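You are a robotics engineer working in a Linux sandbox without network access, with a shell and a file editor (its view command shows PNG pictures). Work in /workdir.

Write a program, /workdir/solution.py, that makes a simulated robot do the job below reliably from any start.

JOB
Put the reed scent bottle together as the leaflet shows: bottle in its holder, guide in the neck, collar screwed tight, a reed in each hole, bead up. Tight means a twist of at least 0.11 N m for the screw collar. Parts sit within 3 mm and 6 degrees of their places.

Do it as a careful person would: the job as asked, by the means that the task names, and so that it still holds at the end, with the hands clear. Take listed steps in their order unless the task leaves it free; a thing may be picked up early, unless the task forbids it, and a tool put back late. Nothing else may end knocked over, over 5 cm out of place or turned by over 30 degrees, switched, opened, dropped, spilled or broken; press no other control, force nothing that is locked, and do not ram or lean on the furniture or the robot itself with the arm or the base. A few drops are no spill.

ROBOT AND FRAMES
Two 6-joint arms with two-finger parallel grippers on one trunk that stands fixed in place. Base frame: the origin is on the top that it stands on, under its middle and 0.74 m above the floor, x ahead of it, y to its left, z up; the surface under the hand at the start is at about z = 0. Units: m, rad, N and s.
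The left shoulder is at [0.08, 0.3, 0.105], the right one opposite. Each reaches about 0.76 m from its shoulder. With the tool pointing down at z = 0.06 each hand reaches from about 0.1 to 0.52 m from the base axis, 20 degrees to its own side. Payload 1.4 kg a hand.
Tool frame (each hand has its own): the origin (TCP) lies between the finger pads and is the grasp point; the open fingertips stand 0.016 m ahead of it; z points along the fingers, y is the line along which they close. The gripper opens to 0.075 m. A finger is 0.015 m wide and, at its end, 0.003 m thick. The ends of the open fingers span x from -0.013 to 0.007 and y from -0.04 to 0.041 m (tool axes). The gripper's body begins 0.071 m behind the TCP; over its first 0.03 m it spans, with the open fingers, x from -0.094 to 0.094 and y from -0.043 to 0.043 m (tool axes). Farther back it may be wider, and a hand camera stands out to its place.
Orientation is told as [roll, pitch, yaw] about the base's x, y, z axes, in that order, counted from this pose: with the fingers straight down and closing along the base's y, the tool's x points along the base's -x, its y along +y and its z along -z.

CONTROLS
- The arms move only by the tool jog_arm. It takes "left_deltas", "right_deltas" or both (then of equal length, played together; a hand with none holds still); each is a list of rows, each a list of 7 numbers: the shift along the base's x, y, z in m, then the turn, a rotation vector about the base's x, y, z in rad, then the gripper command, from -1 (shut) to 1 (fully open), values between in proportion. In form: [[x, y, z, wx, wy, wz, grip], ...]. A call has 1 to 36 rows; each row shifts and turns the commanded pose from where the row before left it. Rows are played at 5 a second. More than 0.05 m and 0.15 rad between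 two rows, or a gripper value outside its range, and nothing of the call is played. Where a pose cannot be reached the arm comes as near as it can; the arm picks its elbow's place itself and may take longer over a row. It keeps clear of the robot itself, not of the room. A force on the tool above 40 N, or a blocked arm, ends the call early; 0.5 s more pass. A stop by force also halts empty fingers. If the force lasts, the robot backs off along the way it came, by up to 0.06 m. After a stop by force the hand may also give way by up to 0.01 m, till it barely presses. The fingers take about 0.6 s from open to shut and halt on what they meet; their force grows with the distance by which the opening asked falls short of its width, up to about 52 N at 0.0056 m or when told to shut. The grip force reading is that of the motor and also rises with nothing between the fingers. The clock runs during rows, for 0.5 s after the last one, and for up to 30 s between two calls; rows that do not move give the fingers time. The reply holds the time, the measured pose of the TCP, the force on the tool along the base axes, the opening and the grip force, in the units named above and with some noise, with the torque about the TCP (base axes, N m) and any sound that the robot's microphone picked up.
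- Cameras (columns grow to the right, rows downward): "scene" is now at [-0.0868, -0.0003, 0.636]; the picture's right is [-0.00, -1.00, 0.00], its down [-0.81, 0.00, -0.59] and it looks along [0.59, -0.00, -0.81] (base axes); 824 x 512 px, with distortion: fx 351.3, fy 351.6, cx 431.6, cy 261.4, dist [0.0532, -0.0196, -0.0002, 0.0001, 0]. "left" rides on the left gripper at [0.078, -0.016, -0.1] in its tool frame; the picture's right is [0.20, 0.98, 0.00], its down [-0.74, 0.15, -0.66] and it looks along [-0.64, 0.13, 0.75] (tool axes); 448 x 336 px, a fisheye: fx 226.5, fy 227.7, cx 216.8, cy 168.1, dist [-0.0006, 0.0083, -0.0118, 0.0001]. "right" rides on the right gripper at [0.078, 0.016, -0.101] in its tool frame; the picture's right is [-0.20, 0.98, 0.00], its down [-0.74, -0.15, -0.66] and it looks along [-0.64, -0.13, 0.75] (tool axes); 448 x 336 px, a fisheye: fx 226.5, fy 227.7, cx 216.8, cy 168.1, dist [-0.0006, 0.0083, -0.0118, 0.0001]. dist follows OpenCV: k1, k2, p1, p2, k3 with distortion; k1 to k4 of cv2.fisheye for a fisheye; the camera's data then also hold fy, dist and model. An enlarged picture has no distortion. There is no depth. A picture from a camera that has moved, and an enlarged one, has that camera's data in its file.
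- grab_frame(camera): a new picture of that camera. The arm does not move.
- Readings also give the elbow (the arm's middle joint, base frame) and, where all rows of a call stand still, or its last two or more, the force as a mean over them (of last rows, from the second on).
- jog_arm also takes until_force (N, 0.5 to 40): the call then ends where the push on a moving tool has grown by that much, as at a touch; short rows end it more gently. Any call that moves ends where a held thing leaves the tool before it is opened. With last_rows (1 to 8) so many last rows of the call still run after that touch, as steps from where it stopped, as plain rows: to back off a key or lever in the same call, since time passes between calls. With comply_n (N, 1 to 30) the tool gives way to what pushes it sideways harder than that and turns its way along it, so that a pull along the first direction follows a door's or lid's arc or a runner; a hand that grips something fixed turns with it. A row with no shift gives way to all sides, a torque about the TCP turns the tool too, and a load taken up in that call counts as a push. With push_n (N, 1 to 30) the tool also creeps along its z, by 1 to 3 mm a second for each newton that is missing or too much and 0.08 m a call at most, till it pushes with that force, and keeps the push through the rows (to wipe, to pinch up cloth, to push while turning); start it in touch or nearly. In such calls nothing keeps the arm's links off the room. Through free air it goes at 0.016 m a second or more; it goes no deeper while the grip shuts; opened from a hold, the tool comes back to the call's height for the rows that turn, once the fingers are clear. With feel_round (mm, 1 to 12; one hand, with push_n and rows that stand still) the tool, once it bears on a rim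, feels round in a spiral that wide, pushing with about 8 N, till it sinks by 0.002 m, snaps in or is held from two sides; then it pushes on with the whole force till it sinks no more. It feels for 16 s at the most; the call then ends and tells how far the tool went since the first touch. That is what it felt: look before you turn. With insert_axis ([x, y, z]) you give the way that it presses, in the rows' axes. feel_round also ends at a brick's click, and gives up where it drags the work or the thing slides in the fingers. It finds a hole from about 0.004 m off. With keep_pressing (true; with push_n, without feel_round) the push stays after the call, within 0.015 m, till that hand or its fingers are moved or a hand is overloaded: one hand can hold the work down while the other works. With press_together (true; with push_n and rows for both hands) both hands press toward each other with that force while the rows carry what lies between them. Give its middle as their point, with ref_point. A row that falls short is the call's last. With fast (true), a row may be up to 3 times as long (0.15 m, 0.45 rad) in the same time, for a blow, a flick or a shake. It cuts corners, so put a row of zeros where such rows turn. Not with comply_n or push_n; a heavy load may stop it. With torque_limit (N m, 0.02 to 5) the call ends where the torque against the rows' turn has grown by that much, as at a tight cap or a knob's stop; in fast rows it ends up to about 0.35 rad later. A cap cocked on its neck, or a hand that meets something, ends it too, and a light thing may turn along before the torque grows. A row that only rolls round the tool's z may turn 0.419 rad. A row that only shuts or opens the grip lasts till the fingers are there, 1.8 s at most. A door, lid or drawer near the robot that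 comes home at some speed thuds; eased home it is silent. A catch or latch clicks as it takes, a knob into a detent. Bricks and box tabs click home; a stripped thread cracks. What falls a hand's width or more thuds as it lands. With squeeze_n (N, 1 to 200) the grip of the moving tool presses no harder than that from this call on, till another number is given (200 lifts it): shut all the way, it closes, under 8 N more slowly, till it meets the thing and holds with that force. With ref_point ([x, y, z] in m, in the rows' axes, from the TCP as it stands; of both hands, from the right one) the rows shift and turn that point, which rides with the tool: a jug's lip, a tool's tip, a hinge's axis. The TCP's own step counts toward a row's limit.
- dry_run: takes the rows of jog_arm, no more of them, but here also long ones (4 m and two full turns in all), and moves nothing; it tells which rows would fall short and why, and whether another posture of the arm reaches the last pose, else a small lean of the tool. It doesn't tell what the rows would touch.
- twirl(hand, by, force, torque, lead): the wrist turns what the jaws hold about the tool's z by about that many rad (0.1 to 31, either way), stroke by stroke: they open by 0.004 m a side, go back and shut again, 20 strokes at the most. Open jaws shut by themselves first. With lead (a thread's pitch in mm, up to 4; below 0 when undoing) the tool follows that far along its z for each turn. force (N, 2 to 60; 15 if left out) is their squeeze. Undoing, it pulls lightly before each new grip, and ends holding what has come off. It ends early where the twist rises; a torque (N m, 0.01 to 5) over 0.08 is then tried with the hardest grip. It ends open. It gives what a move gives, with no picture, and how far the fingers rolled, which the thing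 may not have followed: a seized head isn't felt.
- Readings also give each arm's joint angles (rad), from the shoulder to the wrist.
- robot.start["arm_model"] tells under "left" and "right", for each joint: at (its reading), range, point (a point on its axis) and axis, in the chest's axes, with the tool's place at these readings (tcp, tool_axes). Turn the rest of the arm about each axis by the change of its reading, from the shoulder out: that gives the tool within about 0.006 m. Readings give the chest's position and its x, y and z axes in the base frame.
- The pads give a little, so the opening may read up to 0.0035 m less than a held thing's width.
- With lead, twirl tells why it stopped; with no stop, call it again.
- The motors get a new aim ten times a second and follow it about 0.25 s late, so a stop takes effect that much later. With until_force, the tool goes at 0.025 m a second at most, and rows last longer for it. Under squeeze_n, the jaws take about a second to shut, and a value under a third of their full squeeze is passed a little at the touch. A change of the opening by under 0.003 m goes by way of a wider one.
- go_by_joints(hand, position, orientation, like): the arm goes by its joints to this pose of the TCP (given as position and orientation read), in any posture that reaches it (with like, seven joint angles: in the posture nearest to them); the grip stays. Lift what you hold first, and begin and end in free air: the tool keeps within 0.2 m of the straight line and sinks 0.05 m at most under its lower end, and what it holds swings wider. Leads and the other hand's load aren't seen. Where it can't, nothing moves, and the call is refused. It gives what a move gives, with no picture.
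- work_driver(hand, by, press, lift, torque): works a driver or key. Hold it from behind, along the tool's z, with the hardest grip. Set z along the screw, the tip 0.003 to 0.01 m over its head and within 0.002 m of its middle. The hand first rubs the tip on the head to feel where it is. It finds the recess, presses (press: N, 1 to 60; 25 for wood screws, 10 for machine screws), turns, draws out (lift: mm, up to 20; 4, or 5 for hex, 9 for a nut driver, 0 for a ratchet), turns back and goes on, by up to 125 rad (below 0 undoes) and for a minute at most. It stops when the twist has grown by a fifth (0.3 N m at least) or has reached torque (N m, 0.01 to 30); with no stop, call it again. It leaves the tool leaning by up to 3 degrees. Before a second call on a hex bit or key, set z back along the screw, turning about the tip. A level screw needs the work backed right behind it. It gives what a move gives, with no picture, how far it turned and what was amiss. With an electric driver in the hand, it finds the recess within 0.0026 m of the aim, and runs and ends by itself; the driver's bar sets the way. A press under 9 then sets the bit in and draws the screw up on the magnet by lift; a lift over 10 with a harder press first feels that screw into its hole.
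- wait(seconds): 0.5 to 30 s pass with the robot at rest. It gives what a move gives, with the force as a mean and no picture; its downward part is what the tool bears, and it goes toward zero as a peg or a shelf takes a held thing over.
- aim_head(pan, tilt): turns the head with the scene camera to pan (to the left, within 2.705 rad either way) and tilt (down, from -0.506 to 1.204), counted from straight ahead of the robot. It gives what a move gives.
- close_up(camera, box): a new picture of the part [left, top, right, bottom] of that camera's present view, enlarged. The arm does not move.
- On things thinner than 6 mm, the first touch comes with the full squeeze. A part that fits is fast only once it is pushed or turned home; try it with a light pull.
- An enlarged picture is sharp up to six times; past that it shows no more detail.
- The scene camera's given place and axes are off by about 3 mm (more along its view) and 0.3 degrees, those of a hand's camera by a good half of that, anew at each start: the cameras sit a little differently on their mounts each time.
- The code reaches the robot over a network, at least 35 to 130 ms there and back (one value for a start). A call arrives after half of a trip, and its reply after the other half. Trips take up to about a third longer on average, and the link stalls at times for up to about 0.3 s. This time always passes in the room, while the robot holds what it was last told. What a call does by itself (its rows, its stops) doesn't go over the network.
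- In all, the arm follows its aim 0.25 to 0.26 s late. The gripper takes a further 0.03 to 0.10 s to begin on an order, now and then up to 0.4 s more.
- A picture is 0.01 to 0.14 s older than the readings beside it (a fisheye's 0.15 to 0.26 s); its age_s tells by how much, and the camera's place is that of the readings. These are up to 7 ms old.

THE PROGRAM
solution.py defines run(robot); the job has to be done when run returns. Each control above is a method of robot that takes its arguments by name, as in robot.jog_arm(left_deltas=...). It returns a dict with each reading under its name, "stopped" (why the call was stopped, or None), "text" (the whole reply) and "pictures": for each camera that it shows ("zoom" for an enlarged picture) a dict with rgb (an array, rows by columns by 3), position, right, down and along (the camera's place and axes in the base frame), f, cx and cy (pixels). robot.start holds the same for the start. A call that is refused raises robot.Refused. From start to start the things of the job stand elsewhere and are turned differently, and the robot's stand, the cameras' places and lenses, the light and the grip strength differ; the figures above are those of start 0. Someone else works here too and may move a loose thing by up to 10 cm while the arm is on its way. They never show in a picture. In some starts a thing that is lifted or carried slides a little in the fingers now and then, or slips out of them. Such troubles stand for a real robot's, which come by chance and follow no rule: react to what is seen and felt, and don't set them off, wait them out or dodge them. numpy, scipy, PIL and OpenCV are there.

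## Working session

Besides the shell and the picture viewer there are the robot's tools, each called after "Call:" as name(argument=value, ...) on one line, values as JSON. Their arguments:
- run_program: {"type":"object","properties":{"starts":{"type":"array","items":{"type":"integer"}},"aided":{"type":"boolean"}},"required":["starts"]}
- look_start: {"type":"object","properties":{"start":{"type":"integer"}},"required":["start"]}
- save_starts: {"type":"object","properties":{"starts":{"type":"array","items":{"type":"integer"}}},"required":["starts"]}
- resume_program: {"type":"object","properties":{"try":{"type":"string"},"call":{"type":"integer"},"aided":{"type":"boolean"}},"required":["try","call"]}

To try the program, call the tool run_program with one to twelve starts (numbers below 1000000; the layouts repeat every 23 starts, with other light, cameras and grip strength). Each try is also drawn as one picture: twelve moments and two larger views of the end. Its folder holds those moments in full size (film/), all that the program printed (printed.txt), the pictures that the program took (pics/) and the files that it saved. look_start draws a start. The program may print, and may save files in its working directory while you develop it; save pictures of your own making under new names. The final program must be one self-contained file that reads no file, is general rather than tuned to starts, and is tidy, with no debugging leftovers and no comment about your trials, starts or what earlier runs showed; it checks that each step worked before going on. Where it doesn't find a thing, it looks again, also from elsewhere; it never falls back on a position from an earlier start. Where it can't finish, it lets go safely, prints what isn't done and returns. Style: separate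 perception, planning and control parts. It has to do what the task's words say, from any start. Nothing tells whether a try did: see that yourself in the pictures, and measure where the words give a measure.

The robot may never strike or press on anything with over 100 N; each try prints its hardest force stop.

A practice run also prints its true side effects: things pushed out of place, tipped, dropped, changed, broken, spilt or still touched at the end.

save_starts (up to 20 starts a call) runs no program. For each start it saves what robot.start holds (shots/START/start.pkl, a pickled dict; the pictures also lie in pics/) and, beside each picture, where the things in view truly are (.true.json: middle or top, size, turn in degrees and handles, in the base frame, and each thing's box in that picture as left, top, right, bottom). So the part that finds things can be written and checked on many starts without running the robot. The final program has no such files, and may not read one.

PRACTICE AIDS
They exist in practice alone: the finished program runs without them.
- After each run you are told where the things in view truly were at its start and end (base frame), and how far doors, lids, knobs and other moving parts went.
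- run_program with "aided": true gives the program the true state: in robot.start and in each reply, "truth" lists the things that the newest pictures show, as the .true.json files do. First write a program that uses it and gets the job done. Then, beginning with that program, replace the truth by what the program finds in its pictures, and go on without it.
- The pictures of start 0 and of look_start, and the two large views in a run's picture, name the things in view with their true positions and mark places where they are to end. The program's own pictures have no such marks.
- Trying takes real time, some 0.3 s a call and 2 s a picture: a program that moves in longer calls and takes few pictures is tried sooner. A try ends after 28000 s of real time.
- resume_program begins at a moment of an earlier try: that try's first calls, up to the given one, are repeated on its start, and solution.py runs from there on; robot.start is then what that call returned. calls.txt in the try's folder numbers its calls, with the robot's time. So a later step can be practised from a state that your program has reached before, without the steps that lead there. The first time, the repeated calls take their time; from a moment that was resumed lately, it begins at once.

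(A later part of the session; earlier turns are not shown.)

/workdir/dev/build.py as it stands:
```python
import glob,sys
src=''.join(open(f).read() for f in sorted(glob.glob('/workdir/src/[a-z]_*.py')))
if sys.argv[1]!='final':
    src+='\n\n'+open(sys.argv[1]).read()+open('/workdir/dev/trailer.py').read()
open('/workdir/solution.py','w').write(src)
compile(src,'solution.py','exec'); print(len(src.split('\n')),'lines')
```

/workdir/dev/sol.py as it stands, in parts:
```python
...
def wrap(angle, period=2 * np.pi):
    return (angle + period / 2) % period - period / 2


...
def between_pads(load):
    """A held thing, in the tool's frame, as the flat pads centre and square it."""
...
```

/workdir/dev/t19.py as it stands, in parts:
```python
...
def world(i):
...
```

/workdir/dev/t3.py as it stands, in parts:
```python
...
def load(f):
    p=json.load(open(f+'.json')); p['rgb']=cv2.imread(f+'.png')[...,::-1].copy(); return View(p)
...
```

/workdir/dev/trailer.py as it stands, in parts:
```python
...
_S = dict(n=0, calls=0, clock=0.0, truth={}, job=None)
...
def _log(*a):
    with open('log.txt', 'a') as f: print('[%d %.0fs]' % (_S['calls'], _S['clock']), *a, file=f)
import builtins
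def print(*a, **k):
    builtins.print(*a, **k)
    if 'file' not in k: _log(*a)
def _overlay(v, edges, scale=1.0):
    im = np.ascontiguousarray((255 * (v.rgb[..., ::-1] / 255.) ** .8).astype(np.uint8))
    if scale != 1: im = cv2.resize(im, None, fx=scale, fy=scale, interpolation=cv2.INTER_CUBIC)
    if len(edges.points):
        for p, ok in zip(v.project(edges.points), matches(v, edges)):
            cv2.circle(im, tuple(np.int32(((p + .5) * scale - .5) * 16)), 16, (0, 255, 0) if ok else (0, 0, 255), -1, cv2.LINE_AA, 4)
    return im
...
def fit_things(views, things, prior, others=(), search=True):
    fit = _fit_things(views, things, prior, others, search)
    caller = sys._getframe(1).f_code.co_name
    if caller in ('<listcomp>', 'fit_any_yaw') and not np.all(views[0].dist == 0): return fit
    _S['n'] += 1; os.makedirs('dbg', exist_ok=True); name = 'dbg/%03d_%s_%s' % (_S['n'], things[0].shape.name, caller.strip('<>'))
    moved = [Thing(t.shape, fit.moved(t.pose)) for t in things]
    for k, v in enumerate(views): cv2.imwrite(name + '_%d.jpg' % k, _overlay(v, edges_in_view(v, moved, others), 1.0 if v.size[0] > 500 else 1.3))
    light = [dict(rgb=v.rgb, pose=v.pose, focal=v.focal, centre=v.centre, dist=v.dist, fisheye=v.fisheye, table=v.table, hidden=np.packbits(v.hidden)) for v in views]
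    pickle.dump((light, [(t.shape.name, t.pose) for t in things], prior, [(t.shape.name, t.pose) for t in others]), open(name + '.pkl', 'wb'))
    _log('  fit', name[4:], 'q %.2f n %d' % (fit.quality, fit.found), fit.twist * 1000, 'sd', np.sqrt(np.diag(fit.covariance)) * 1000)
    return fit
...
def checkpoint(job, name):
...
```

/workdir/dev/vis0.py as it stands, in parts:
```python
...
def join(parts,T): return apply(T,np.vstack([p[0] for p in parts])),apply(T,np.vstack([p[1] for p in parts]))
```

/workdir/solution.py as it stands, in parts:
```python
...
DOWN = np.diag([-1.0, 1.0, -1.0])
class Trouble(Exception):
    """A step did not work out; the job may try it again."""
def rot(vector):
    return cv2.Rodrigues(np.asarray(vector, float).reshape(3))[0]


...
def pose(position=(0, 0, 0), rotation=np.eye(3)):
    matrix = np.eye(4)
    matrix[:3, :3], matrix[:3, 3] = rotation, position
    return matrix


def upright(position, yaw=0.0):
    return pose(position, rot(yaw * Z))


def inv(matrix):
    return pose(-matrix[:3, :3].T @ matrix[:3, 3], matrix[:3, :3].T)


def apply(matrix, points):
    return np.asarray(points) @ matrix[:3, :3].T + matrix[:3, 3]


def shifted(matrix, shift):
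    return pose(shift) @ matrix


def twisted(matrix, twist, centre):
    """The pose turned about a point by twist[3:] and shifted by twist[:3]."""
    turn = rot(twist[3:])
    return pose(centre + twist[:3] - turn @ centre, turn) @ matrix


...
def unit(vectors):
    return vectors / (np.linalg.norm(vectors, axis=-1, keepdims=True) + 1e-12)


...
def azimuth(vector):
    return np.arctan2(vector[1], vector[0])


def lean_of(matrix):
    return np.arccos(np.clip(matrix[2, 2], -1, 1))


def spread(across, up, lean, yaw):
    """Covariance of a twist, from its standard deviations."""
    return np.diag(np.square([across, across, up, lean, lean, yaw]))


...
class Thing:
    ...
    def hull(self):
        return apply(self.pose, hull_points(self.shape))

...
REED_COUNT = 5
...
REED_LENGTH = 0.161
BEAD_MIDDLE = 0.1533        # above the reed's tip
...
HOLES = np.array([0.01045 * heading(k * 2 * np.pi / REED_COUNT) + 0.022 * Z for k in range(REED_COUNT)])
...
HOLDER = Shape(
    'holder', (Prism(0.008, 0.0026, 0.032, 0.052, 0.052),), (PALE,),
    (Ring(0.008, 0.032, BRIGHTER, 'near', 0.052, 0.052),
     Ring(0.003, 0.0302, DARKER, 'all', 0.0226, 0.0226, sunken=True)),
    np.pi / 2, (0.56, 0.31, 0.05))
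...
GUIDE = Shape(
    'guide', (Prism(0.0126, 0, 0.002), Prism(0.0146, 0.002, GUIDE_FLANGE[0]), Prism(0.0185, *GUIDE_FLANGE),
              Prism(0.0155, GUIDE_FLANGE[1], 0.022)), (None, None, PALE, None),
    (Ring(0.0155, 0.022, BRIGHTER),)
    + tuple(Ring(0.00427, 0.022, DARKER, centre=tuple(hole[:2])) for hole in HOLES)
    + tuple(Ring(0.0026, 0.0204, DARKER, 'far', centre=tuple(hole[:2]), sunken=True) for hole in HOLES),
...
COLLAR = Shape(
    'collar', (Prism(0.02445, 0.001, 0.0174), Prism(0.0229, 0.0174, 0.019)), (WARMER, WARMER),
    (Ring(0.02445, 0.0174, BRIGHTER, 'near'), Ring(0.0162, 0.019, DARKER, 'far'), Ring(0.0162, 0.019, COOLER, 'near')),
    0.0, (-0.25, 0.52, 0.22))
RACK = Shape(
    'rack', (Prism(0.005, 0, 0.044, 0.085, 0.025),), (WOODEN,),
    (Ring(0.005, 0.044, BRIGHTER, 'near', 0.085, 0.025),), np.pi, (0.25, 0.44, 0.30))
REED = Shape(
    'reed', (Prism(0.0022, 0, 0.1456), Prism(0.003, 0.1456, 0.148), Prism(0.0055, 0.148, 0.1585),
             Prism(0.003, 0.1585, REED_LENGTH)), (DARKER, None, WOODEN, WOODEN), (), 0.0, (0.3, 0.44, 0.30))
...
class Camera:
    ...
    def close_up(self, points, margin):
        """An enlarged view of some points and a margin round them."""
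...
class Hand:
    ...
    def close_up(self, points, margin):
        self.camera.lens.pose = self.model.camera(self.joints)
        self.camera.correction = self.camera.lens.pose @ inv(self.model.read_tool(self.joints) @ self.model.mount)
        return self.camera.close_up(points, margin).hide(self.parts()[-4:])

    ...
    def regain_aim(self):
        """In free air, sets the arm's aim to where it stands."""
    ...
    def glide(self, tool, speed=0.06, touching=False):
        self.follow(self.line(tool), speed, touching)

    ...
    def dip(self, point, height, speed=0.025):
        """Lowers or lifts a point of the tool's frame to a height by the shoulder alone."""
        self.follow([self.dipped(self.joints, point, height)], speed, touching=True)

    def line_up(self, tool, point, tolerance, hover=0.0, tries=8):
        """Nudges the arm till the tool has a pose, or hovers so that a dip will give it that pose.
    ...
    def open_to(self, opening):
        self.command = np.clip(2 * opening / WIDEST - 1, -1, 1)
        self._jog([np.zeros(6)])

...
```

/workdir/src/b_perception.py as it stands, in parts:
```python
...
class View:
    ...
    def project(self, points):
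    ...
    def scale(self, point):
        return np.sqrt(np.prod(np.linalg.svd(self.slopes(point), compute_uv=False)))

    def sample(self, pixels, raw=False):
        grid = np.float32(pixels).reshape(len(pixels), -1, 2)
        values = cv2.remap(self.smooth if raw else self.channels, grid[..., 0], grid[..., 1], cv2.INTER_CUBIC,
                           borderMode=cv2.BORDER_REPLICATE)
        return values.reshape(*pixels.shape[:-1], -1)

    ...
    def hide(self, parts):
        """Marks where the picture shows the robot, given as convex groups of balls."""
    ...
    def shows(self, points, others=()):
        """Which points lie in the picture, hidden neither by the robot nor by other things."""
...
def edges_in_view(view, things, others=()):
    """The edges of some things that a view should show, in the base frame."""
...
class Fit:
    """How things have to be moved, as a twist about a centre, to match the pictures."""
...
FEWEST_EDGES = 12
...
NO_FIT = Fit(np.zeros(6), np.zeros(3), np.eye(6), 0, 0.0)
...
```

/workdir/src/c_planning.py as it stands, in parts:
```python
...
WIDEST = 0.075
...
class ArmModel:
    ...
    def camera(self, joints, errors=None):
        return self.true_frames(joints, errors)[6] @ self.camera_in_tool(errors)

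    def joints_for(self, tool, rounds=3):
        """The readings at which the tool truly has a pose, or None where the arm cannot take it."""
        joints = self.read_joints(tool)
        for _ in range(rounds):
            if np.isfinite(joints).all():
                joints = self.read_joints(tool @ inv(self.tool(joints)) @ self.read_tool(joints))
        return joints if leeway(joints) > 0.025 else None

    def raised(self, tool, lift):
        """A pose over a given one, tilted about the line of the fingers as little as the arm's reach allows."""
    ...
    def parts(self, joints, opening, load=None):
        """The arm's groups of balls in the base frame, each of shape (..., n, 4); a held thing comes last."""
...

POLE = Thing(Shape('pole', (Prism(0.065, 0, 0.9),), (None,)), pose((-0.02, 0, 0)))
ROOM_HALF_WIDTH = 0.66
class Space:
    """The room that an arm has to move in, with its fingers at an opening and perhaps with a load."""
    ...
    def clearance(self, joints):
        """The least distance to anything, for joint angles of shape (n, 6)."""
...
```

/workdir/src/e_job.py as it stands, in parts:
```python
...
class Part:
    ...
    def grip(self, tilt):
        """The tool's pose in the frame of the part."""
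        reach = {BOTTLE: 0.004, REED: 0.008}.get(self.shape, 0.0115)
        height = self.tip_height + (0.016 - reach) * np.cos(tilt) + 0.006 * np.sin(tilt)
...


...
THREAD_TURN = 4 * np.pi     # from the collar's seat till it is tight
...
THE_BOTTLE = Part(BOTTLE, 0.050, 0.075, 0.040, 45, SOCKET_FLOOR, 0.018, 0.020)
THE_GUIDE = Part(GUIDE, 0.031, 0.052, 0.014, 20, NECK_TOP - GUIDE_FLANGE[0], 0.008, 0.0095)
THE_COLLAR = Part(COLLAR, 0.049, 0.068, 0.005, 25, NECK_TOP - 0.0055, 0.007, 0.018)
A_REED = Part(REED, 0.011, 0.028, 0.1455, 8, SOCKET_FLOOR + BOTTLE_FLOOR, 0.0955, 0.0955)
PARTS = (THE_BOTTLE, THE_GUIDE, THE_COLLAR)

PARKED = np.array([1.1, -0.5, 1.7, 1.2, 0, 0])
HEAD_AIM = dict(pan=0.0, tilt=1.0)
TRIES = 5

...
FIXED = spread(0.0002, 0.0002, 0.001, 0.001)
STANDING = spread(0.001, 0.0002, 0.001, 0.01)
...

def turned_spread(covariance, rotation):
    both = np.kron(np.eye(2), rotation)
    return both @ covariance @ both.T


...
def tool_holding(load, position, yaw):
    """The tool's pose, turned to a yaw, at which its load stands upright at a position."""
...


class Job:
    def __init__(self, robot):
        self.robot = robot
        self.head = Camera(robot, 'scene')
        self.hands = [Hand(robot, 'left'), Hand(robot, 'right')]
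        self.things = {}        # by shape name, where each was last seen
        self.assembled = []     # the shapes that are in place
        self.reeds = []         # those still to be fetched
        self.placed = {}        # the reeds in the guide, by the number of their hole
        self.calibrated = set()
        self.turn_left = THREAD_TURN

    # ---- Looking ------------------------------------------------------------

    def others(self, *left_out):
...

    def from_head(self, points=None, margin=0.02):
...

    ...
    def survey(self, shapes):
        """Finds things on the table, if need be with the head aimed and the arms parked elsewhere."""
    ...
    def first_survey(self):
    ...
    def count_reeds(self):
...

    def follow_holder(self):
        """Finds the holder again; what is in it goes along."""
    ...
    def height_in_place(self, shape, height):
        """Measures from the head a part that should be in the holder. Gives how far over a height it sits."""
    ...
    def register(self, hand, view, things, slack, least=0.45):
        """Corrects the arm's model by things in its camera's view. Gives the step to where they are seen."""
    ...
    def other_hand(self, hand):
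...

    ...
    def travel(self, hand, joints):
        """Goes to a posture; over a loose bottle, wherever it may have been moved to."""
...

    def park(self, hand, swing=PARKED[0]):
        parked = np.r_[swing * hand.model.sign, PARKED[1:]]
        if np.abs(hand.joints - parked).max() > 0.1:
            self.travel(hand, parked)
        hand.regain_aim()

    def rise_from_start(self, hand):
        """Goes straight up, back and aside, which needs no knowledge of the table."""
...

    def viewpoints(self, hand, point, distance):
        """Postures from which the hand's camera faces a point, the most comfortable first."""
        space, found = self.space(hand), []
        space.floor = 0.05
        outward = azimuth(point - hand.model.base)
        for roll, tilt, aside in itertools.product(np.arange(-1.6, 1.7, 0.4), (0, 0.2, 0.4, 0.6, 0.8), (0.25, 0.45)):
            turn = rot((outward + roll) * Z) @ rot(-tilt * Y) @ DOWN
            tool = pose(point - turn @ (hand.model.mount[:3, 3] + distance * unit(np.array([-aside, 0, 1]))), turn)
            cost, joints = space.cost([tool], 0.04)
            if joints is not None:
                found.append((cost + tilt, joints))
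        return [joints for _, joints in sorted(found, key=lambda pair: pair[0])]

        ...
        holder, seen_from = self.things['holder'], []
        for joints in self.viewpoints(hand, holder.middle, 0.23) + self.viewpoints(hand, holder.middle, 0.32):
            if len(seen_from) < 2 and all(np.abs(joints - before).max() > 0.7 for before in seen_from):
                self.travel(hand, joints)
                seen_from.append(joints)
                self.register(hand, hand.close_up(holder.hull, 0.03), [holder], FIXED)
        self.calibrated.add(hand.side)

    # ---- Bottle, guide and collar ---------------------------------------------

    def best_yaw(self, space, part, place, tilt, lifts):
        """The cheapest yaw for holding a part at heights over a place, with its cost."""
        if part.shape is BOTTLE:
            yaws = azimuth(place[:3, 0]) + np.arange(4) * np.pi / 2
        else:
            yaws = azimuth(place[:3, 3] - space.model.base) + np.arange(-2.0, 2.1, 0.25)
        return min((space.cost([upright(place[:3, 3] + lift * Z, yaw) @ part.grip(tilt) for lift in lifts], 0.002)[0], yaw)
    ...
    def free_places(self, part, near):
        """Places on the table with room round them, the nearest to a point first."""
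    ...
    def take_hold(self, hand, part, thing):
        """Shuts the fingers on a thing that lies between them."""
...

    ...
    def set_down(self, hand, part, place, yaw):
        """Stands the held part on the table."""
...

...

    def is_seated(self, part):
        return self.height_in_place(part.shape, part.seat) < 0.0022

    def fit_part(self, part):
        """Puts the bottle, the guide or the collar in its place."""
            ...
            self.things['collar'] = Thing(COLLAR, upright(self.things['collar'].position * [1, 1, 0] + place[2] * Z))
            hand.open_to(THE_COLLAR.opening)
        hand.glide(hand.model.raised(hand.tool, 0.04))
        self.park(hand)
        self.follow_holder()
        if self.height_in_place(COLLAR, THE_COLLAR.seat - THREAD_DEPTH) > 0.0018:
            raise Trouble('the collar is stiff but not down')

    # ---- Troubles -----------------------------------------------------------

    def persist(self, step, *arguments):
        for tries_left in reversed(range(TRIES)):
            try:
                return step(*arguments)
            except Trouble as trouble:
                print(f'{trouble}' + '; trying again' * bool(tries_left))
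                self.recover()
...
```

```bash
cd /workdir; cp -r src /tmp/src_before_reeds; python3 - <<'EOF'
import re
p='src/b_perception.py'; s=open(p).read()
s=s.rstrip('\n')+'''


STEM = REED.prisms[0]
STEM_STEP = 0.00015


def stem_samples(view, points, reeds):
    """The brightness at a grid of points, and where neither the robot nor other reeds spoil it."""
    pixels = view.project(points)
    spoilt = view.hidden.copy()
    for reed in reeds:
        for prism, margin in ((STEM, 0.0012), (REED.prisms[2], 0.003)):
            ends = apply(reed.pose, np.linspace(prism.bottom, prism.top, 6)[:, None] * Z)
            width = 2 * (prism.radius + margin) * view.scale(ends.mean(0))
            cv2.polylines(spoilt, [np.int32(view.project(ends).round())], False, 1, int(width) + 1)
    spoilt = cv2.remap(spoilt, *np.float32(pixels).transpose(2, 0, 1), cv2.INTER_NEAREST, borderValue=1)
    return view.sample(pixels)[..., 0], spoilt == 0


def stem_line(view, points, across, covariance, reeds):
    """How far the two ends of a row of points lie beside a dark stem, given the covariance of that.

    Also tells for each point whether an edge of the stem could show there, and whether one did.
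    """
    span = int((3.5 * np.sqrt(covariance.diagonal().max()) + 0.001) / STEM_STEP)
    inner, outer = int((STEM.radius - 0.0007) / STEM_STEP), int((STEM.radius + 0.0008) / STEM_STEP)
    offsets = STEM_STEP * np.arange(-span - outer, span + outer + 1)
    brightness, usable = stem_samples(view, points[:, None] + offsets[:, None] * across[:, None], reeds)
    brightness = cv2.blur(brightness, (5, 1))
    columns = outer + np.arange(2 * span + 1)
    free = np.array([usable[:, columns + side * outer] for side in (1, -1)])
    steps = np.array([brightness[:, columns + side * outer] - brightness[:, columns + side * inner] for side in (1, -1)])
    response = np.where(free, np.tanh(np.maximum(steps, 0) / 0.6), 0.15).mean(0)

    ends = np.dstack(np.meshgrid(*[np.arange(-span, span + 1, 1 + span // 60)] * 2)).reshape(-1, 2)
    rows, share = np.arange(len(points)), np.linspace(0, 1, len(points))
    lines = span + np.int32(np.round(ends @ [1 - share, share]))
    odds = (ends @ np.linalg.inv(covariance / STEM_STEP ** 2 + np.eye(2)) * ends).sum(1)
    best = np.argmax(response[rows, lines].mean(1) - 0.006 * odds)
    free, steps = free[:, rows, lines[best]], steps[:, rows, lines[best]]
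    return STEM_STEP * ends[best], free.any(0), (free & (steps > 0.2)).any(0) & ~(free & (steps < -0.1)).any(0)


def stem_end(view, reed, reeds):
    """How far along its axis from where it is thought to end a reed's tip shows, or None."""
    axis = reed.pose[:3, 2]
    across = unit(np.cross(axis, view.eye - reed.position))
    heights = np.arange(-0.016, 0.016, 0.0003)
    rim = reed.position + STEM.radius * np.cross(across, axis)
    brightness, usable = stem_samples(
        view, rim + heights[:, None, None] * axis + np.array([0, -0.0035, 0.0035])[:, None] * across, reeds)
    dark = np.tanh(np.maximum(brightness[:, 1:].min(1) - brightness[:, 0], 0) / 0.4)
    k = np.argmax(np.cumsum(0.5 * np.median(dark[-15:]) - dark))
    if 10 < k < len(dark) - 10 and usable[k - 8:k + 9, 0].all() and dark[k + 3:k + 9].mean() > dark[k - 8:k - 2].mean() + 0.4:
        return heights[k]
    return None


def fit_stem(views, reed, prior, others, tip_shows=False):
    """Fits a reed by its dark stem; the twist is about its bead, and the quality that of the worst view."""
    centre, twist, covariance = apply(reed.pose, BEAD_MIDDLE * Z), np.zeros(6), prior
    reeds = [other for other in others if other.shape is REED]
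    solids = [other for other in others if other.shape is not REED]
    counts, shares = [], []

    def take_in(rows, misses, information):
        nonlocal twist, covariance
        covariance = np.linalg.inv(np.linalg.inv(covariance) + rows.T @ information @ rows)
        twist = twist + covariance @ rows.T @ information @ misses

    for view in views:
        points = apply(twisted(reed.pose, twist, centre), np.arange(0.003, STEM.top - 0.005, 0.0015)[:, None] * Z)
        shown = np.flatnonzero(view.shows(points, solids))
        if len(shown) < FEWEST_EDGES:
            return NO_FIT
        points = points[shown[0]:shown[-1] + 1]
        across = unit(np.cross(points[-1] - points[0], view.eye - points))
        rows = np.c_[across, np.cross(points - centre, across)][[0, -1]]
        offsets, free, found = stem_line(view, points, across, rows @ covariance @ rows.T, reeds)
        weights = np.linspace([1, 0], [0, 1], len(points))[found]
        take_in(rows, offsets, weights.T @ weights / 0.0008 ** 2)
        counts.append(found.sum())
        shares.append(found.sum() / max(free.sum(), FEWEST_EDGES))
    for view in views if tip_shows else ():
        seen = Thing(REED, twisted(reed.pose, twist, centre))
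        end = stem_end(view, seen, reeds)
        if end is not None:
            way = np.cross(unit(view.eye - seen.position), unit(np.cross(seen.pose[:3, 2], view.eye - seen.position)))
            take_in(np.r_[way, np.cross(seen.position - centre, way)][None], [end * way @ seen.pose[:3, 2]],
                    np.eye(1) / 0.0005 ** 2)
    return Fit(twist, centre, covariance, min(counts), min(shares))


'''
open(p,'w').write(s)

p='src/c_planning.py'; s=open(p).read()
s=s.replace('''POLE = Thing(''','''def sight_gap(eye, points, parts):
    """How near the lines from an eye to some points come to groups of balls."""
    balls = np.vstack(parts)
    return (cdist(np.linspace(points, eye, 50)[:-3].reshape(-1, 3), balls[:, :3]) - balls[:, 3]).min()


POLE = Thing(''')
open(p,'w').write(s)

p='src/e_job.py'; s=open(p).read()
s=s.replace("PARKED = np.array([1.1, -0.5, 1.7, 1.2, 0, 0])","PARKED = np.array([0.8, -0.3, 1.35, 1.3, 0, 0])")
s=s.replace('''    def is_seated(self, part):
        return self.height_in_place(part.shape, part.seat) < 0.0022

''','')
a=s.index("    def viewpoints("); b=s.index("    # ---- Bottle, guide")
s=s[:a]+'''    def viewpoints(self, space, point, distances, tilts):
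        """Postures from which an arm's camera faces a point, each with what speaks against it."""
        found, model = [], space.model
        space.floor = 0.05
        outward = azimuth(point - model.base)
        for distance, roll, tilt, aside in itertools.product(distances, np.arange(-1.6, 1.7, 0.4), tilts, (0.25, 0.45)):
            turn = rot((outward + roll) * Z) @ rot(-tilt * Y) @ DOWN
            tool = pose(point - turn @ (model.mount[:3, 3] + distance * unit(np.array([-aside, 0, 1]))), turn)
            cost, joints = space.cost([tool], 0.04)
            if joints is not None:
                found.append((cost + 10 * distance + abs(tilt - tilts[0]), joints))
        return sorted(found, key=lambda pair: pair[0])

    def calibrate(self, hand, shape=HOLDER):
        """Learns an arm's errors from two looks at a thing, unless that is done."""
        if (hand.side, shape.name) in self.calibrated:
            return
        thing, seen_from = self.things[shape.name], []
        tilts = (0, 0.2, 0.4, 0.6, 0.8) if shape is HOLDER else (0.6, 0.8, 0.4, 0.2, 0)
        hand.open_to(WIDEST)
        for _, joints in self.viewpoints(self.space(hand), thing.middle, (0.23, 0.32), tilts):
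            if len(seen_from) < 2 and all(np.abs(joints - before).max() > 0.7 for before in seen_from):
                self.travel(hand, joints)
                seen_from.append(joints)
                self.register(hand, hand.close_up(thing.hull, 0.03), [thing], FIXED if shape is HOLDER else STANDING)
        self.calibrated.add((hand.side, shape.name))

'''+s[b:]
a=s.index("    # ---- Troubles")
s=s[:a]+'''    # ---- Reeds --------------------------------------------------------------

    @property
    def guide_top(self):
        return apply(self.things['guide'].pose, GUIDE.height * Z)

    def hole(self, number):
        return apply(self.things['guide'].pose, HOLES[number])

    def watched(self):
        """Points that both cameras have to see while a reed goes in."""
        return self.guide_top + np.array([[0, 0, 0], [0, 0, 0.04], [0, 0, 0.08]])

    def reed_yaw(self, hand, grip):
        """The cheapest yaw at which a hand can lower a reed into the guide in the head's sight, with its cost."""
        space, options = self.space(hand, A_REED.opening, without=self.placed.values()), [(np.inf, 0.0)]
        for yaw in azimuth(self.guide_top - hand.model.base) + np.arange(-1.25, 1.3, 0.25):
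            cost, joints = space.cost([upright([*self.guide_top[:2], z], yaw) @ grip for z in (REED_STAGE, REED_RELEASE)], 0.006)
            if joints is not None:
                gap = sight_gap(self.head.lens.eye, self.watched(), hand.model.parts(joints, A_REED.opening))
                options.append((cost + 60 * max(0.025 - gap, 0), yaw))
        return min(options)

    def plan_reed(self):
        """The hand, the reed, the tilt and the yaw with which to take the next reed."""
        plans = []
        for hand, tilt in itertools.product(self.hands[::-1], (0.9, 0.75, 1.05, 1.2, 1.35, 1.5)):
            put_cost, _ = self.reed_yaw(hand, A_REED.grip(tilt))
            for reed in self.reeds if put_cost < np.inf else ():
                space = self.space(hand, A_REED.opening, without=[reed])
                cost, yaw = self.best_yaw(space, A_REED, upright(under_bead(reed)), tilt, (0, REED_LIFT))
                if cost < np.inf:
                    plans.append((cost + put_cost + 0.5 * (hand.side == 'left'), hand, reed, tilt, yaw))
            if any(plan[0] < 0.7 for plan in plans):
                break
        return min(plans, key=lambda plan: plan[0])[1:] if plans else None

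    def take_reed(self):
        """Draws a reed out of the rack by its bead. Gives the hand that holds it."""
        plan = self.plan_reed()
        if plan is None:
            for hand in self.hands:
                self.park(hand)
            plan = self.plan_reed()
        if plan is None:
            raise Trouble('no hand can bring a reed')
        hand, reed, tilt, yaw = plan
        print('reed', hand.side, tilt, yaw, reed.position * 1000)
        self.calibrate(hand)
        self.calibrate(hand, RACK)
        hand.open_to(A_REED.opening)

        def grasp():
            return upright(under_bead(reed), yaw) @ A_REED.grip(tilt)

        self.travel(hand, hand.model.joints_for(shifted(grasp(), 0.04 * Z)))
        fit = fit_stem([hand.close_up(reed.hull, 0.02)], reed, IN_RACK, self.others(reed))
        if fit.quality < 0.5:
            raise Trouble('the reed is not where it was')
        reed.pose = fit.moved(reed.pose)
        hand.glide(shifted(grasp(), 0.018 * Z))
        hand.glide(grasp(), 0.04)
        hand.line_up(grasp(), np.zeros(3), [0.0015, 0.0015, 0.0012, 0.025, 0.025, 0.04])
        self.take_hold(hand, A_REED, reed)
        self.reeds = [other for other in self.reeds if other is not reed]
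        hand.glide(shifted(hand.tool, REED_LIFT * Z), 0.05, touching=True)
        return hand

    def plan_lookout(self, watcher, working):
        """A posture in which one arm sees the guide from another side than the head, clear of the working arm."""
        head, watched = self.head.lens.eye, self.watched()
        space = self.space(watcher, WIDEST, other_arm=working)

        def flaws(joints):
            eye, own = watcher.model.camera(joints)[:3, 3], watcher.model.parts(joints, WIDEST)
            between = abs(np.sin(azimuth(eye - watched[0]) - azimuth(head - watched[0])))
            gap = min(sight_gap(eye, watched, working), sight_gap(head, watched, own))
            return 8 * (1 - between) + 80 * max(0.04 - gap, 0) + 80 * max(0.075 - space.clearance(joints[None])[0], 0)

        if self.lookout is watcher and flaws(watcher.joints) < self.lookout_flaws + 0.5:
            return watcher.joints
        options = self.viewpoints(space, watched[1], (0.24, 0.29, 0.34), (0.6, 0.4, 0.8, 1.0, 0.2))
        if not options:
            raise Trouble('the other hand has no place to watch from')
        _, joints = min(options, key=lambda pair: pair[0] + flaws(pair[1]))
        self.lookout, self.lookout_flaws = None, flaws(joints)
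        return joints

    def plan_approach(self, hand, yaw, eyes, other_arm):
        """The next hole, and a place beside the guide that both eyes see freely and that is open toward it."""
        space, options = self.space(hand, load=hand.load, other_arm=other_arm), []
        for way in map(heading, np.arange(0, 2 * np.pi, np.pi / 8)):
            stage = np.r_[(self.guide_top + 0.045 * way)[:2], REED_STAGE]
            cost, _ = space.cost([tool_holding(hand.load, stage, yaw)], 0.008)
            sights = [unit((eye - stage) * [1, 1, 0]) for eye in eyes]
            cost += sum(3 * max(0.6 - abs(np.cross(sight, way)[2]), 0) - 0.2 * sight @ way for sight in sights)
            for number in set(range(REED_COUNT)) - set(self.placed):
                track = np.linspace(stage, self.hole(number), 20)
                if all(np.linalg.norm((track - self.hole(other))[:, :2], axis=1).min() > 0.0113 for other in self.placed):
                    options.append((cost + 5 * (self.hole(number) - self.guide_top) @ way, number, stage))
        cost, number, stage = min(options, key=lambda option: option[0])
        if cost == np.inf:
            raise Trouble('there is no open way to a hole')
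        return number, stage

    def views_of_guide(self, watcher, points):
        """Views of the guide and some points from the head and from a hand, each set right by the guide."""
        things = [self.things['guide'], self.things['collar']]
        points = np.vstack([points, *(thing.hull for thing in things)])
        arms = [part for hand in self.hands for part in hand.parts()]
        views = [self.from_head(points, 0.012), watcher.close_up(points, 0.012).hide(self.other_hand(watcher).parts())]
        hiding = self.others(GUIDE, COLLAR) + [hand.held for hand in self.hands if hand.load]
        for view in views:
            fit = fit_things([view], things, spread(0.001, 0.0005, 0.001, 0.005), hiding)
            if fit.quality < 0.45:
                raise Trouble('the guide is not where it was')
            view.pose = inv(fit.moved(np.eye(4))) @ view.pose
        return views

    def measure_reed(self, hand, prior, tip_shows=True):
        """Finds from two sides where the held reed is against the guide."""
        held = hand.held
        views = self.views_of_guide(self.other_hand(hand), apply(held.pose, [[0, 0, -0.008], [0, 0, 0.1]]))
        fit = fit_stem(views, held, prior, self.others(), tip_shows)
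        if fit.quality < 0.5:
            raise Trouble('the held reed is not to be seen')
        hand.load = Thing(REED, inv(hand.tool) @ fit.moved(held.pose))

    def insert_reed(self, hand):
        """Brings the held reed's tip over a hole, lowers it as far as the beads leave room, and lets go."""
        watcher = self.other_hand(hand)
        cost, yaw = self.reed_yaw(hand, tool_holding(hand.load, np.zeros(3), 0))
        if cost == np.inf:
            raise Trouble('the hand cannot hold the reed over the guide')
        ends = [hand.model.joints_for(tool_holding(hand.load, [*self.guide_top[:2], z], yaw)) for z in (REED_STAGE, REED_RELEASE)]
        working = [np.vstack(part) for part in hand.model.parts(np.array(ends), A_REED.opening)]
        lookout = self.plan_lookout(watcher, working)
        number, stage = self.plan_approach(hand, yaw, [self.head.lens.eye, watcher.model.camera(lookout)[:3, 3]],
                                           watcher.model.parts(lookout, WIDEST))
        print('  hole', number, 'yaw %.2f' % yaw, 'flaws %.2f' % self.lookout_flaws, (stage - self.guide_top) * 1000)
        self.travel(hand, hand.model.joints_for(tool_holding(hand.load, stage, yaw)))
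        if self.lookout is not watcher:
            watcher.open_to(WIDEST)
            self.travel(watcher, lookout)
            things = [self.things[shape.name] for shape in (HOLDER, COLLAR, GUIDE)]
            view = watcher.close_up(np.vstack([thing.hull for thing in things]), 0.03).hide(hand.parts())
            self.register(watcher, view, things, FIXED)
            self.lookout = watcher

        def tool_at(height):
            return tool_holding(hand.load, [*self.hole(number)[:2], height], yaw)

        top = self.guide_top[2]
        self.measure_reed(hand, AS_DRAWN)
        hand.glide(tool_holding(hand.load, stage, yaw))
        hand.glide(tool_at(top + 0.012), 0.04)
        for _ in range(5):
            self.measure_reed(hand, AS_MEASURED)
            if not hand.line_up(tool_at(top), hand.load.position, [0.0006, 0.0006, 0.002, 0.018, 0.018, 0.2], hover=0.007):
                break
        hand.dip(hand.load.position, top - 0.008)
        self.measure_reed(hand, AS_MEASURED, tip_shows=False)
        miss = apply(inv(hand.held.pose), self.hole(number))
        print('  in hole', miss * 1000, 'lean %.3f' % lean_of(hand.held.pose))
        if np.hypot(*miss[:2]) > 0.0013:
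            raise Trouble('the reed missed its hole')
        hand.glide(tool_at(REED_RELEASE), 0.04, touching=True)
        print('  at release', (hand.held.position - self.hole(number)) * 1000)
        hand.load = None
        hand.open_to(A_REED.opening)
        hand.glide(shifted(hand.tool, 0.04 * Z))
        self.placed[number] = Thing(REED, upright([*self.hole(number)[:2], A_REED.seat]))
        views = self.views_of_guide(watcher, self.placed[number].hull[self.placed[number].hull[:, 2] > 0.1] + 0.02 * Z)
        fit = fit_stem(views, self.placed[number], spread(0.002, 0.0001, 0.02, 0.001), self.others(self.placed[number]))
        if fit.quality > 0.5:
            self.placed[number].pose = fit.moved(self.placed[number].pose)

    def place_reed(self):
        holding = [hand for hand in self.hands if hand.load]
        self.insert_reed(holding[0] if holding else self.take_reed())

    def prepare_reeds(self):
        """Measures the guide's holes and the reeds in the rack."""
        if self.height_in_place(GUIDE, THE_GUIDE.seat) > 0.0022:
            raise Trouble('the guide does not show in the neck')
        self.survey([RACK])
        self.count_reeds()

    # ---- Troubles -----------------------------------------------------------

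    def unload(self, hand, part):
        """Stands a held part on a free place of the table."""
        space, tilt = self.space(hand, part.opening), np.arccos(-hand.load.pose[2, 2])
        for place in self.free_places(part, hand.held.position)[:120:3]:
            cost, yaw = self.best_yaw(space, part, upright(place), tilt, (0, 0.05))
            if cost < np.inf:
                return self.set_down(hand, part, place, yaw)
        raise Trouble(f'there is no place for the {part.shape.name}')

    def withdraw(self, hand):
        """Takes a hand up from its work and parks it, having stood down any part that it holds."""
        if self.is_parked(hand):
            return
        part = next((part for part in (*PARTS, A_REED) if hand.load and part.shape is hand.load.shape), None)
        if part is None or hand.opening < part.width - 0.005:
            hand.load = None
        if hand.load is None and hand.command == -1:
            hand.open_to(hand.opening + 0.016)
        if self.space(hand, load=hand.load).clearance(hand.joints[None])[0] < Space.MARGIN:
            hand.glide(hand.model.raised(hand.tool, 0.04), touching=True)
        hand.regain_aim()
        if hand.load and part is not A_REED:
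            self.unload(hand, part)
        if hand.load is None:
            self.park(hand)

    def recover(self):
        """Clears the view and finds again whatever may have been moved."""
        self.lookout = None
        for hand in self.hands:
            self.withdraw(hand)
        self.follow_holder()
        self.survey([RACK] + [part.shape for part in PARTS if part.shape not in self.assembled
                              and self.height_in_place(part.shape, part.seat) == np.inf])
        self.count_reeds()

    def persist(self, step, *arguments):
        for count in range(TRIES):
            try:
                if count:
                    self.recover()
                return step(*arguments)
            except Trouble as trouble:
                print(f'Trouble: {trouble}.')
        raise Trouble(f'{TRIES} tries did not do')

    def run(self):
        for hand in self.hands:
            self.rise_from_start(hand)
        self.first_survey()
        for part in PARTS:
            self.persist(self.fit_part, part)
        self.persist(self.tighten)
        self.persist(self.prepare_reeds)
        while len(self.placed) < REED_COUNT:
            self.persist(self.place_reed)
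        for hand in self.hands:
            self.park(hand)


def run(robot):
    Job(robot).run()
'''
s=s.replace('''    def park(self, hand, swing=PARKED[0]):
        parked = np.r_[swing * hand.model.sign, PARKED[1:]]
        if np.abs(hand.joints - parked).max() > 0.1:
            self.travel(hand, parked)
        hand.regain_aim()
''','''    def is_parked(self, hand, swing=PARKED[0]):
        return np.abs(hand.joints - np.r_[swing * hand.model.sign, PARKED[1:]]).max() < 0.1

    def park(self, hand, swing=PARKED[0]):
        if self.lookout is hand:
            self.lookout = None
        if not self.is_parked(hand, swing):
            self.travel(hand, np.r_[swing * hand.model.sign, PARKED[1:]])
        hand.regain_aim()
''')
s=s.replace('''        self.turn_left = THREAD_TURN
''','''        self.turn_left = THREAD_TURN
        self.lookout = None     # the hand that stands watching the guide
        self.lookout_flaws = 0.0
''')
s=s.replace('''PARTS = (THE_BOTTLE, THE_GUIDE, THE_COLLAR)
''','''PARTS = (THE_BOTTLE, THE_GUIDE, THE_COLLAR)
REED_LIFT = 0.055           # draws a reed out of the rack
REED_STAGE = 0.130          # the height of its tip as it comes to the guide
REED_RELEASE = A_REED.seat + REED_LENGTH + 0.004 - A_REED.tip_height    # keeps the fingers over the other beads
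''')
s=s.replace('''

def turned_spread''','''IN_RACK = spread(0.003, 0.0001, 0.02, 0.001)
AS_DRAWN = spread(0.0025, 0.003, 0.035, 0.001)
AS_MEASURED = spread(0.001, 0.001, 0.007, 0.001)


def under_bead(reed):
    """Where a reed's tip would be if it hung straight down from its bead."""
    return apply(reed.pose, BEAD_MIDDLE * Z) - BEAD_MIDDLE * Z


def turned_spread''',1)
open(p,'w').write(s)
EOF
cat >> dev/trailer.py <<'EOF'
_fit_stem = fit_stem
def fit_stem(views, reed, prior, others, tip_shows=False):
    fit = _fit_stem(views, reed, prior, others, tip_shows)
    _S['n'] += 1; os.makedirs('dbg', exist_ok=True); name = 'dbg/%03d_stem_%s' % (_S['n'], sys._getframe(1).f_code.co_name)
    moved = Thing(REED, fit.moved(reed.pose))
    for k, v in enumerate(views): cv2.imwrite(name + '_%d.jpg' % k, _overlay(v, edges_in_view(v, [moved], others)[::2], 1.0 if v.size[0] > 500 else 1.3))
    light = [dict(rgb=v.rgb, pose=v.pose, focal=v.focal, centre=v.centre, dist=v.dist, fisheye=v.fisheye, table=v.table, hidden=np.packbits(v.hidden)) for v in views]
    pickle.dump((light, [(reed.shape.name, reed.pose)], prior, [(t.shape.name, t.pose) for t in others]), open(name + '.pkl', 'wb'))
    _log('  stem', name[4:], 'q %.2f n %d' % (fit.quality, fit.found), fit.twist * 1000, 'sd', np.sqrt(np.diag(fit.covariance)) * 1000, 'tip', (moved.position - reed.position) * 1000)
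    return fit
EOF
cat > dev/m1.py <<'EOF'
TRACED=['first_survey','calibrate','pick','put','park','tighten','recover','take_reed','insert_reed']
def MAIN(robot):
    job=Job(robot)
    for hand in job.hands: job.rise_from_start(hand)
    job.first_survey()
    for n,t in job.things.items(): _log(n,t.position*1000,'%.1f'%np.degrees(t.yaw))
    _log('head',job.head.correction[:3,3]*1000,len(job.reeds),'reeds')
    for part in PARTS: job.persist(job.fit_part,part)
    job.persist(job.tighten)
    job.persist(job.prepare_reeds)
    checkpoint(job,'tight'); builtins.print('checkpoint',_S['calls'],len(job.reeds),'reeds')
    for k in range(2): job.place_reed()
EOF
sed -i "s/^    builtins.print(\*a, \*\*k)$/    if 'file' in k or not QUIET or str(a[0]).startswith(('Trouble','Not done','Done')): builtins.print(*a, **k)/; s/^import builtins$/import builtins\nQUIET = True/" dev/trailer.py
python3 dev/build.py dev/m1.py; grep -n "QUIET" solution.py
```

```text
2123 lines
2045:QUIET = True
2047:    if 'file' in k or not QUIET or str(a[0]).startswith(('Trouble','Not done','Done')): builtins.print(*a, **k)
```

```bash
cd /workdir/dev; cat > t22.py <<'EOF'
from t19 import *
import types
S0=pickle.load(open('/workdir/shots/0/start.pkl','rb'))
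def fake_job(i):
    robot=types.SimpleNamespace(start=S0); job=Job(robot)
    things,reeds=world(i); job.things={n:things[n] for n in('holder','rack','leaflet')}; job.reeds=reeds
    for p in PARTS: job.things[p.shape.name]=Thing(p.shape,things['holder'].pose@pose((p.seat-(.006 if p is THE_COLLAR else 0))*Z)); job.assembled.append(p.shape)
    for h in job.hands:
        h.joints=PARKED*[h.model.sign,1,1,1,1,1]
        def follow(way,*a,h=h,**k): h.joints=way[-1]; job.moves+=len(way)
        h.follow=follow
    job.moves=0
    return job,things
if __name__=='__main__':
  for i in map(int,sys.argv[1:]):
    job,_=fake_job(i); t=time.time(); out=[]
    try:
      for k in range(5):
        plan=job.plan_reed()
        if plan is None:
            out.append('park')
            for h in job.hands: job.park(h)
            plan=job.plan_reed()
        hand,reed,tilt,yaw=plan; hand.opening=A_REED.opening
        if k==0:
            vp=job.viewpoints(job.space(hand),job.things['rack'].middle,(.23,.32),(.6,.8,.4,.2,0)); out.append('vp%d'%len(vp)); job.travel(hand,vp[0][1])
        G=upright(under_bead(reed),yaw)@A_REED.grip(tilt)
        job.travel(hand,hand.model.joints_for(shifted(G,.04*Z))); hand.glide(G); hand.load=between_pads(reed.moved(inv(hand.tool))); hand.opening=.011
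        job.reeds=[r for r in job.reeds if r is not reed]; hand.glide(shifted(G,REED_LIFT*Z))
        watcher=job.other_hand(hand)
        cost,yaw=job.reed_yaw(hand,tool_holding(hand.load,np.zeros(3),0))
        ends=[hand.model.joints_for(tool_holding(hand.load,[*job.guide_top[:2],z],yaw)) for z in (REED_STAGE,REED_RELEASE)]
        working=[np.vstack(p) for p in hand.model.parts(np.array(ends),A_REED.opening)]
        lookout=job.plan_lookout(watcher,working); eye=watcher.model.camera(lookout)[:3,3]
        n,stage=job.plan_approach(hand,yaw,[job.head.lens.eye,eye],watcher.model.parts(lookout,WIDEST))
        job.travel(hand,hand.model.joints_for(tool_holding(hand.load,stage,yaw)))
        new=job.lookout is not watcher
        if new: job.travel(watcher,lookout); job.lookout=watcher
        d=eye-job.guide_top
        out.append('%s%.2f c%.1f h%d'%(hand.side[0],tilt,cost,n)+(' L(f%.1f d%.2f el%.0f az%.0f)'%(job.lookout_flaws,np.linalg.norm(d),np.degrees(np.arcsin(unit(d)[2])),np.degrees(wrap(azimuth(d)-azimuth(job.head.lens.eye-job.guide_top)))) if new else ''))
        hand.glide(tool_holding(hand.load,[*job.hole(n)[:2],.125],yaw)); hand.glide(tool_holding(hand.load,[*job.hole(n)[:2],REED_RELEASE],yaw)); hand.load=None; hand.glide(shifted(hand.tool,.04*Z))
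        job.placed[n]=Thing(REED,upright([*job.hole(n)[:2],A_REED.seat]))
      for h in job.hands: job.park(h)
    except Exception as e: out.append('FAIL %r'%e)
    print(i,'%.0fs'%(time.time()-t),job.moves,' | '.join(out),flush=True)
EOF
(OMP_NUM_THREADS=1 python3 t22.py 0 1 2 3 4 5 6 7 8 9 10 > /tmp/a.txt 2>&1 &  sleep 2; OMP_NUM_THREADS=1 python3 t22.py 11 12 13 14 15 16 17 18 19 20 21 22 > /tmp/b.txt 2>&1; wait); cat /tmp/a.txt /tmp/b.txt
```

```text
0 20s 43 vp12 | l0.90 c0.0 h3 L(f3.7 d0.31 el36 az68) | FAIL Trouble('there is no clear way for the arm')
1 11s 150 vp1 | r0.75 c0.0 h4 L(f3.0 d0.25 el18 az-84) | r0.90 c0.0 h0 | r0.75 c0.0 h3 | r0.75 c0.0 h1 | r0.90 c0.0 h2 | FAIL AttributeError("'types.SimpleNamespace' object has no attribute 'Refused'")
2 21s 131 vp12 | r0.90 c0.0 h0 L(f2.4 d0.26 el28 az-87) | r0.90 c0.0 h1 | r0.90 c0.0 h4 | r0.90 c0.0 h2 | FAIL Trouble('there is no clear way for the arm')
3 27s 105 vp4 | l1.20 c0.0 h2 L(f4.2 d0.26 el28 az86) | r0.90 c1.1 h0 L(f2.3 d0.26 el29 az-91) | r0.75 c0.0 h4 L(f2.9 d0.26 el28 az-91) | FAIL Trouble('there is no clear way for the arm')
4 27s 148 vp24 | r0.90 c0.0 h0 L(f3.0 d0.25 el18 az-82) | r0.90 c0.0 h1 | r0.90 c0.0 h4 | r0.90 c0.0 h2 | r0.90 c0.0 h3 | FAIL AttributeError("'types.SimpleNamespace' object has no attribute 'Refused'")
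5 20s 153 vp16 | r0.75 c0.0 h0 L(f3.0 d0.25 el18 az-84) | r1.35 c0.0 h1 | r0.75 c0.0 h4 | r1.35 c0.0 h2 | r0.90 c0.0 h3 | FAIL AttributeError("'types.SimpleNamespace' object has no attribute 'Refused'")
6 15s 153 vp20 | r0.90 c0.0 h0 L(f2.9 d0.25 el18 az-88) | r0.90 c0.0 h1 | r0.90 c0.0 h4 | r0.90 c0.0 h2 | r0.90 c0.0 h3 | FAIL AttributeError("'types.SimpleNamespace' object has no attribute 'Refused'")
7 8s 152 vp25 | r0.90 c0.0 h0 L(f3.2 d0.25 el18 az-82) | r0.90 c0.0 h1 | r0.90 c0.0 h4 | r0.90 c0.0 h2 | r0.90 c0.0 h3 | FAIL AttributeError("'types.SimpleNamespace' object has no attribute 'Refused'")
8 14s 151 vp31 | r0.75 c0.0 h0 L(f3.0 d0.25 el18 az-85) | r1.35 c0.0 h1 | r0.75 c0.0 h4 | r0.90 c0.0 h2 | r0.90 c0.0 h3 | FAIL AttributeError("'types.SimpleNamespace' object has no attribute 'Refused'")
9 7s 149 vp11 | r0.90 c0.0 h1 L(f3.4 d0.25 el18 az-77) | r0.90 c0.0 h0 | r0.90 c0.0 h2 | r0.90 c0.0 h4 | r0.90 c0.0 h3 | FAIL AttributeError("'types.SimpleNamespace' object has no attribute 'Refused'")
10 14s 151 vp1 | r0.75 c0.0 h0 L(f3.2 d0.25 el18 az-81) | r0.75 c0.0 h1 | r0.75 c0.0 h4 | r0.75 c0.0 h2 | r0.90 c0.0 h3 | FAIL AttributeError("'types.SimpleNamespace' object has no attribute 'Refused'")
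11 14s 142 vp3 | r1.35 c0.0 h2 L(f4.4 d0.25 el18 az-56) | r0.90 c0.0 h1 | r1.05 c0.0 h3 | r1.35 c0.0 h0 | r0.90 c0.0 h4 | FAIL AttributeError("'types.SimpleNamespace' object has no attribute 'Refused'")
12 5s 0 vp0 | FAIL IndexError('list index out of range')
13 20s 31 vp9 | l0.90 c0.0 h2 L(f3.2 d0.31 el36 az76) | FAIL Trouble('there is no clear way for the arm')
14 19s 150 vp3 | l1.05 c0.0 h2 L(f4.0 d0.26 el28 az77) | r1.05 c1.4 h0 L(f2.3 d0.26 el29 az-88) | r0.75 c0.0 h4 L(f2.8 d0.25 el18 az-88) | r0.90 c0.0 h3 | r0.90 c0.0 h1 | FAIL AttributeError("'types.SimpleNamespace' object has no attribute 'Refused'")
15 26s 106 vp19 | r0.75 c0.0 h0 L(f3.2 d0.25 el18 az-82) | r0.75 c0.0 h1 | r0.90 c0.0 h4 | FAIL Trouble('there is no clear way for the arm')
16 15s 148 vp13 | l0.90 c0.0 h2 L(f3.0 d0.25 el17 az86) | l0.90 c0.0 h3 | l0.90 c0.0 h1 | l0.90 c0.0 h4 | l1.20 c0.0 h0 | FAIL AttributeError("'types.SimpleNamespace' object has no attribute 'Refused'")
17 19s 61 vp7 | l0.90 c0.0 h2 L(f3.6 d0.31 el36 az70) | l1.50 c0.1 h1 | FAIL Trouble('there is no clear way for the arm')
18 9s 149 vp12 | r0.90 c0.0 h1 L(f3.0 d0.25 el18 az-93) | r0.90 c0.0 h0 | r0.90 c0.0 h2 | r0.90 c0.0 h4 | r0.90 c0.0 h3 | FAIL AttributeError("'types.SimpleNamespace' object has no attribute 'Refused'")
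19 6s 32 vp3 | l0.90 c0.0 h2 L(f5.6 d0.26 el27 az63) | park | FAIL AttributeError("'types.SimpleNamespace' object has no attribute 'Refused'")
20 24s 152 vp21 | r0.75 c0.0 h0 L(f2.8 d0.25 el18 az-88) | r1.35 c0.0 h1 | r0.75 c0.0 h4 | r1.05 c0.0 h2 | r0.90 c0.0 h3 | FAIL AttributeError("'types.SimpleNamespace' object has no attribute 'Refused'")
21 31s 154 vp12 | r0.75 c0.0 h0 L(f2.6 d0.25 el18 az-91) | r1.35 c0.0 h1 | r0.75 c0.0 h4 | r0.90 c0.0 h2 | r0.90 c0.0 h3 | FAIL AttributeError("'types.SimpleNamespace' object has no attribute 'Refused'")
22 10s 13 vp21 | FAIL Trouble('there is no clear way for the arm')
```

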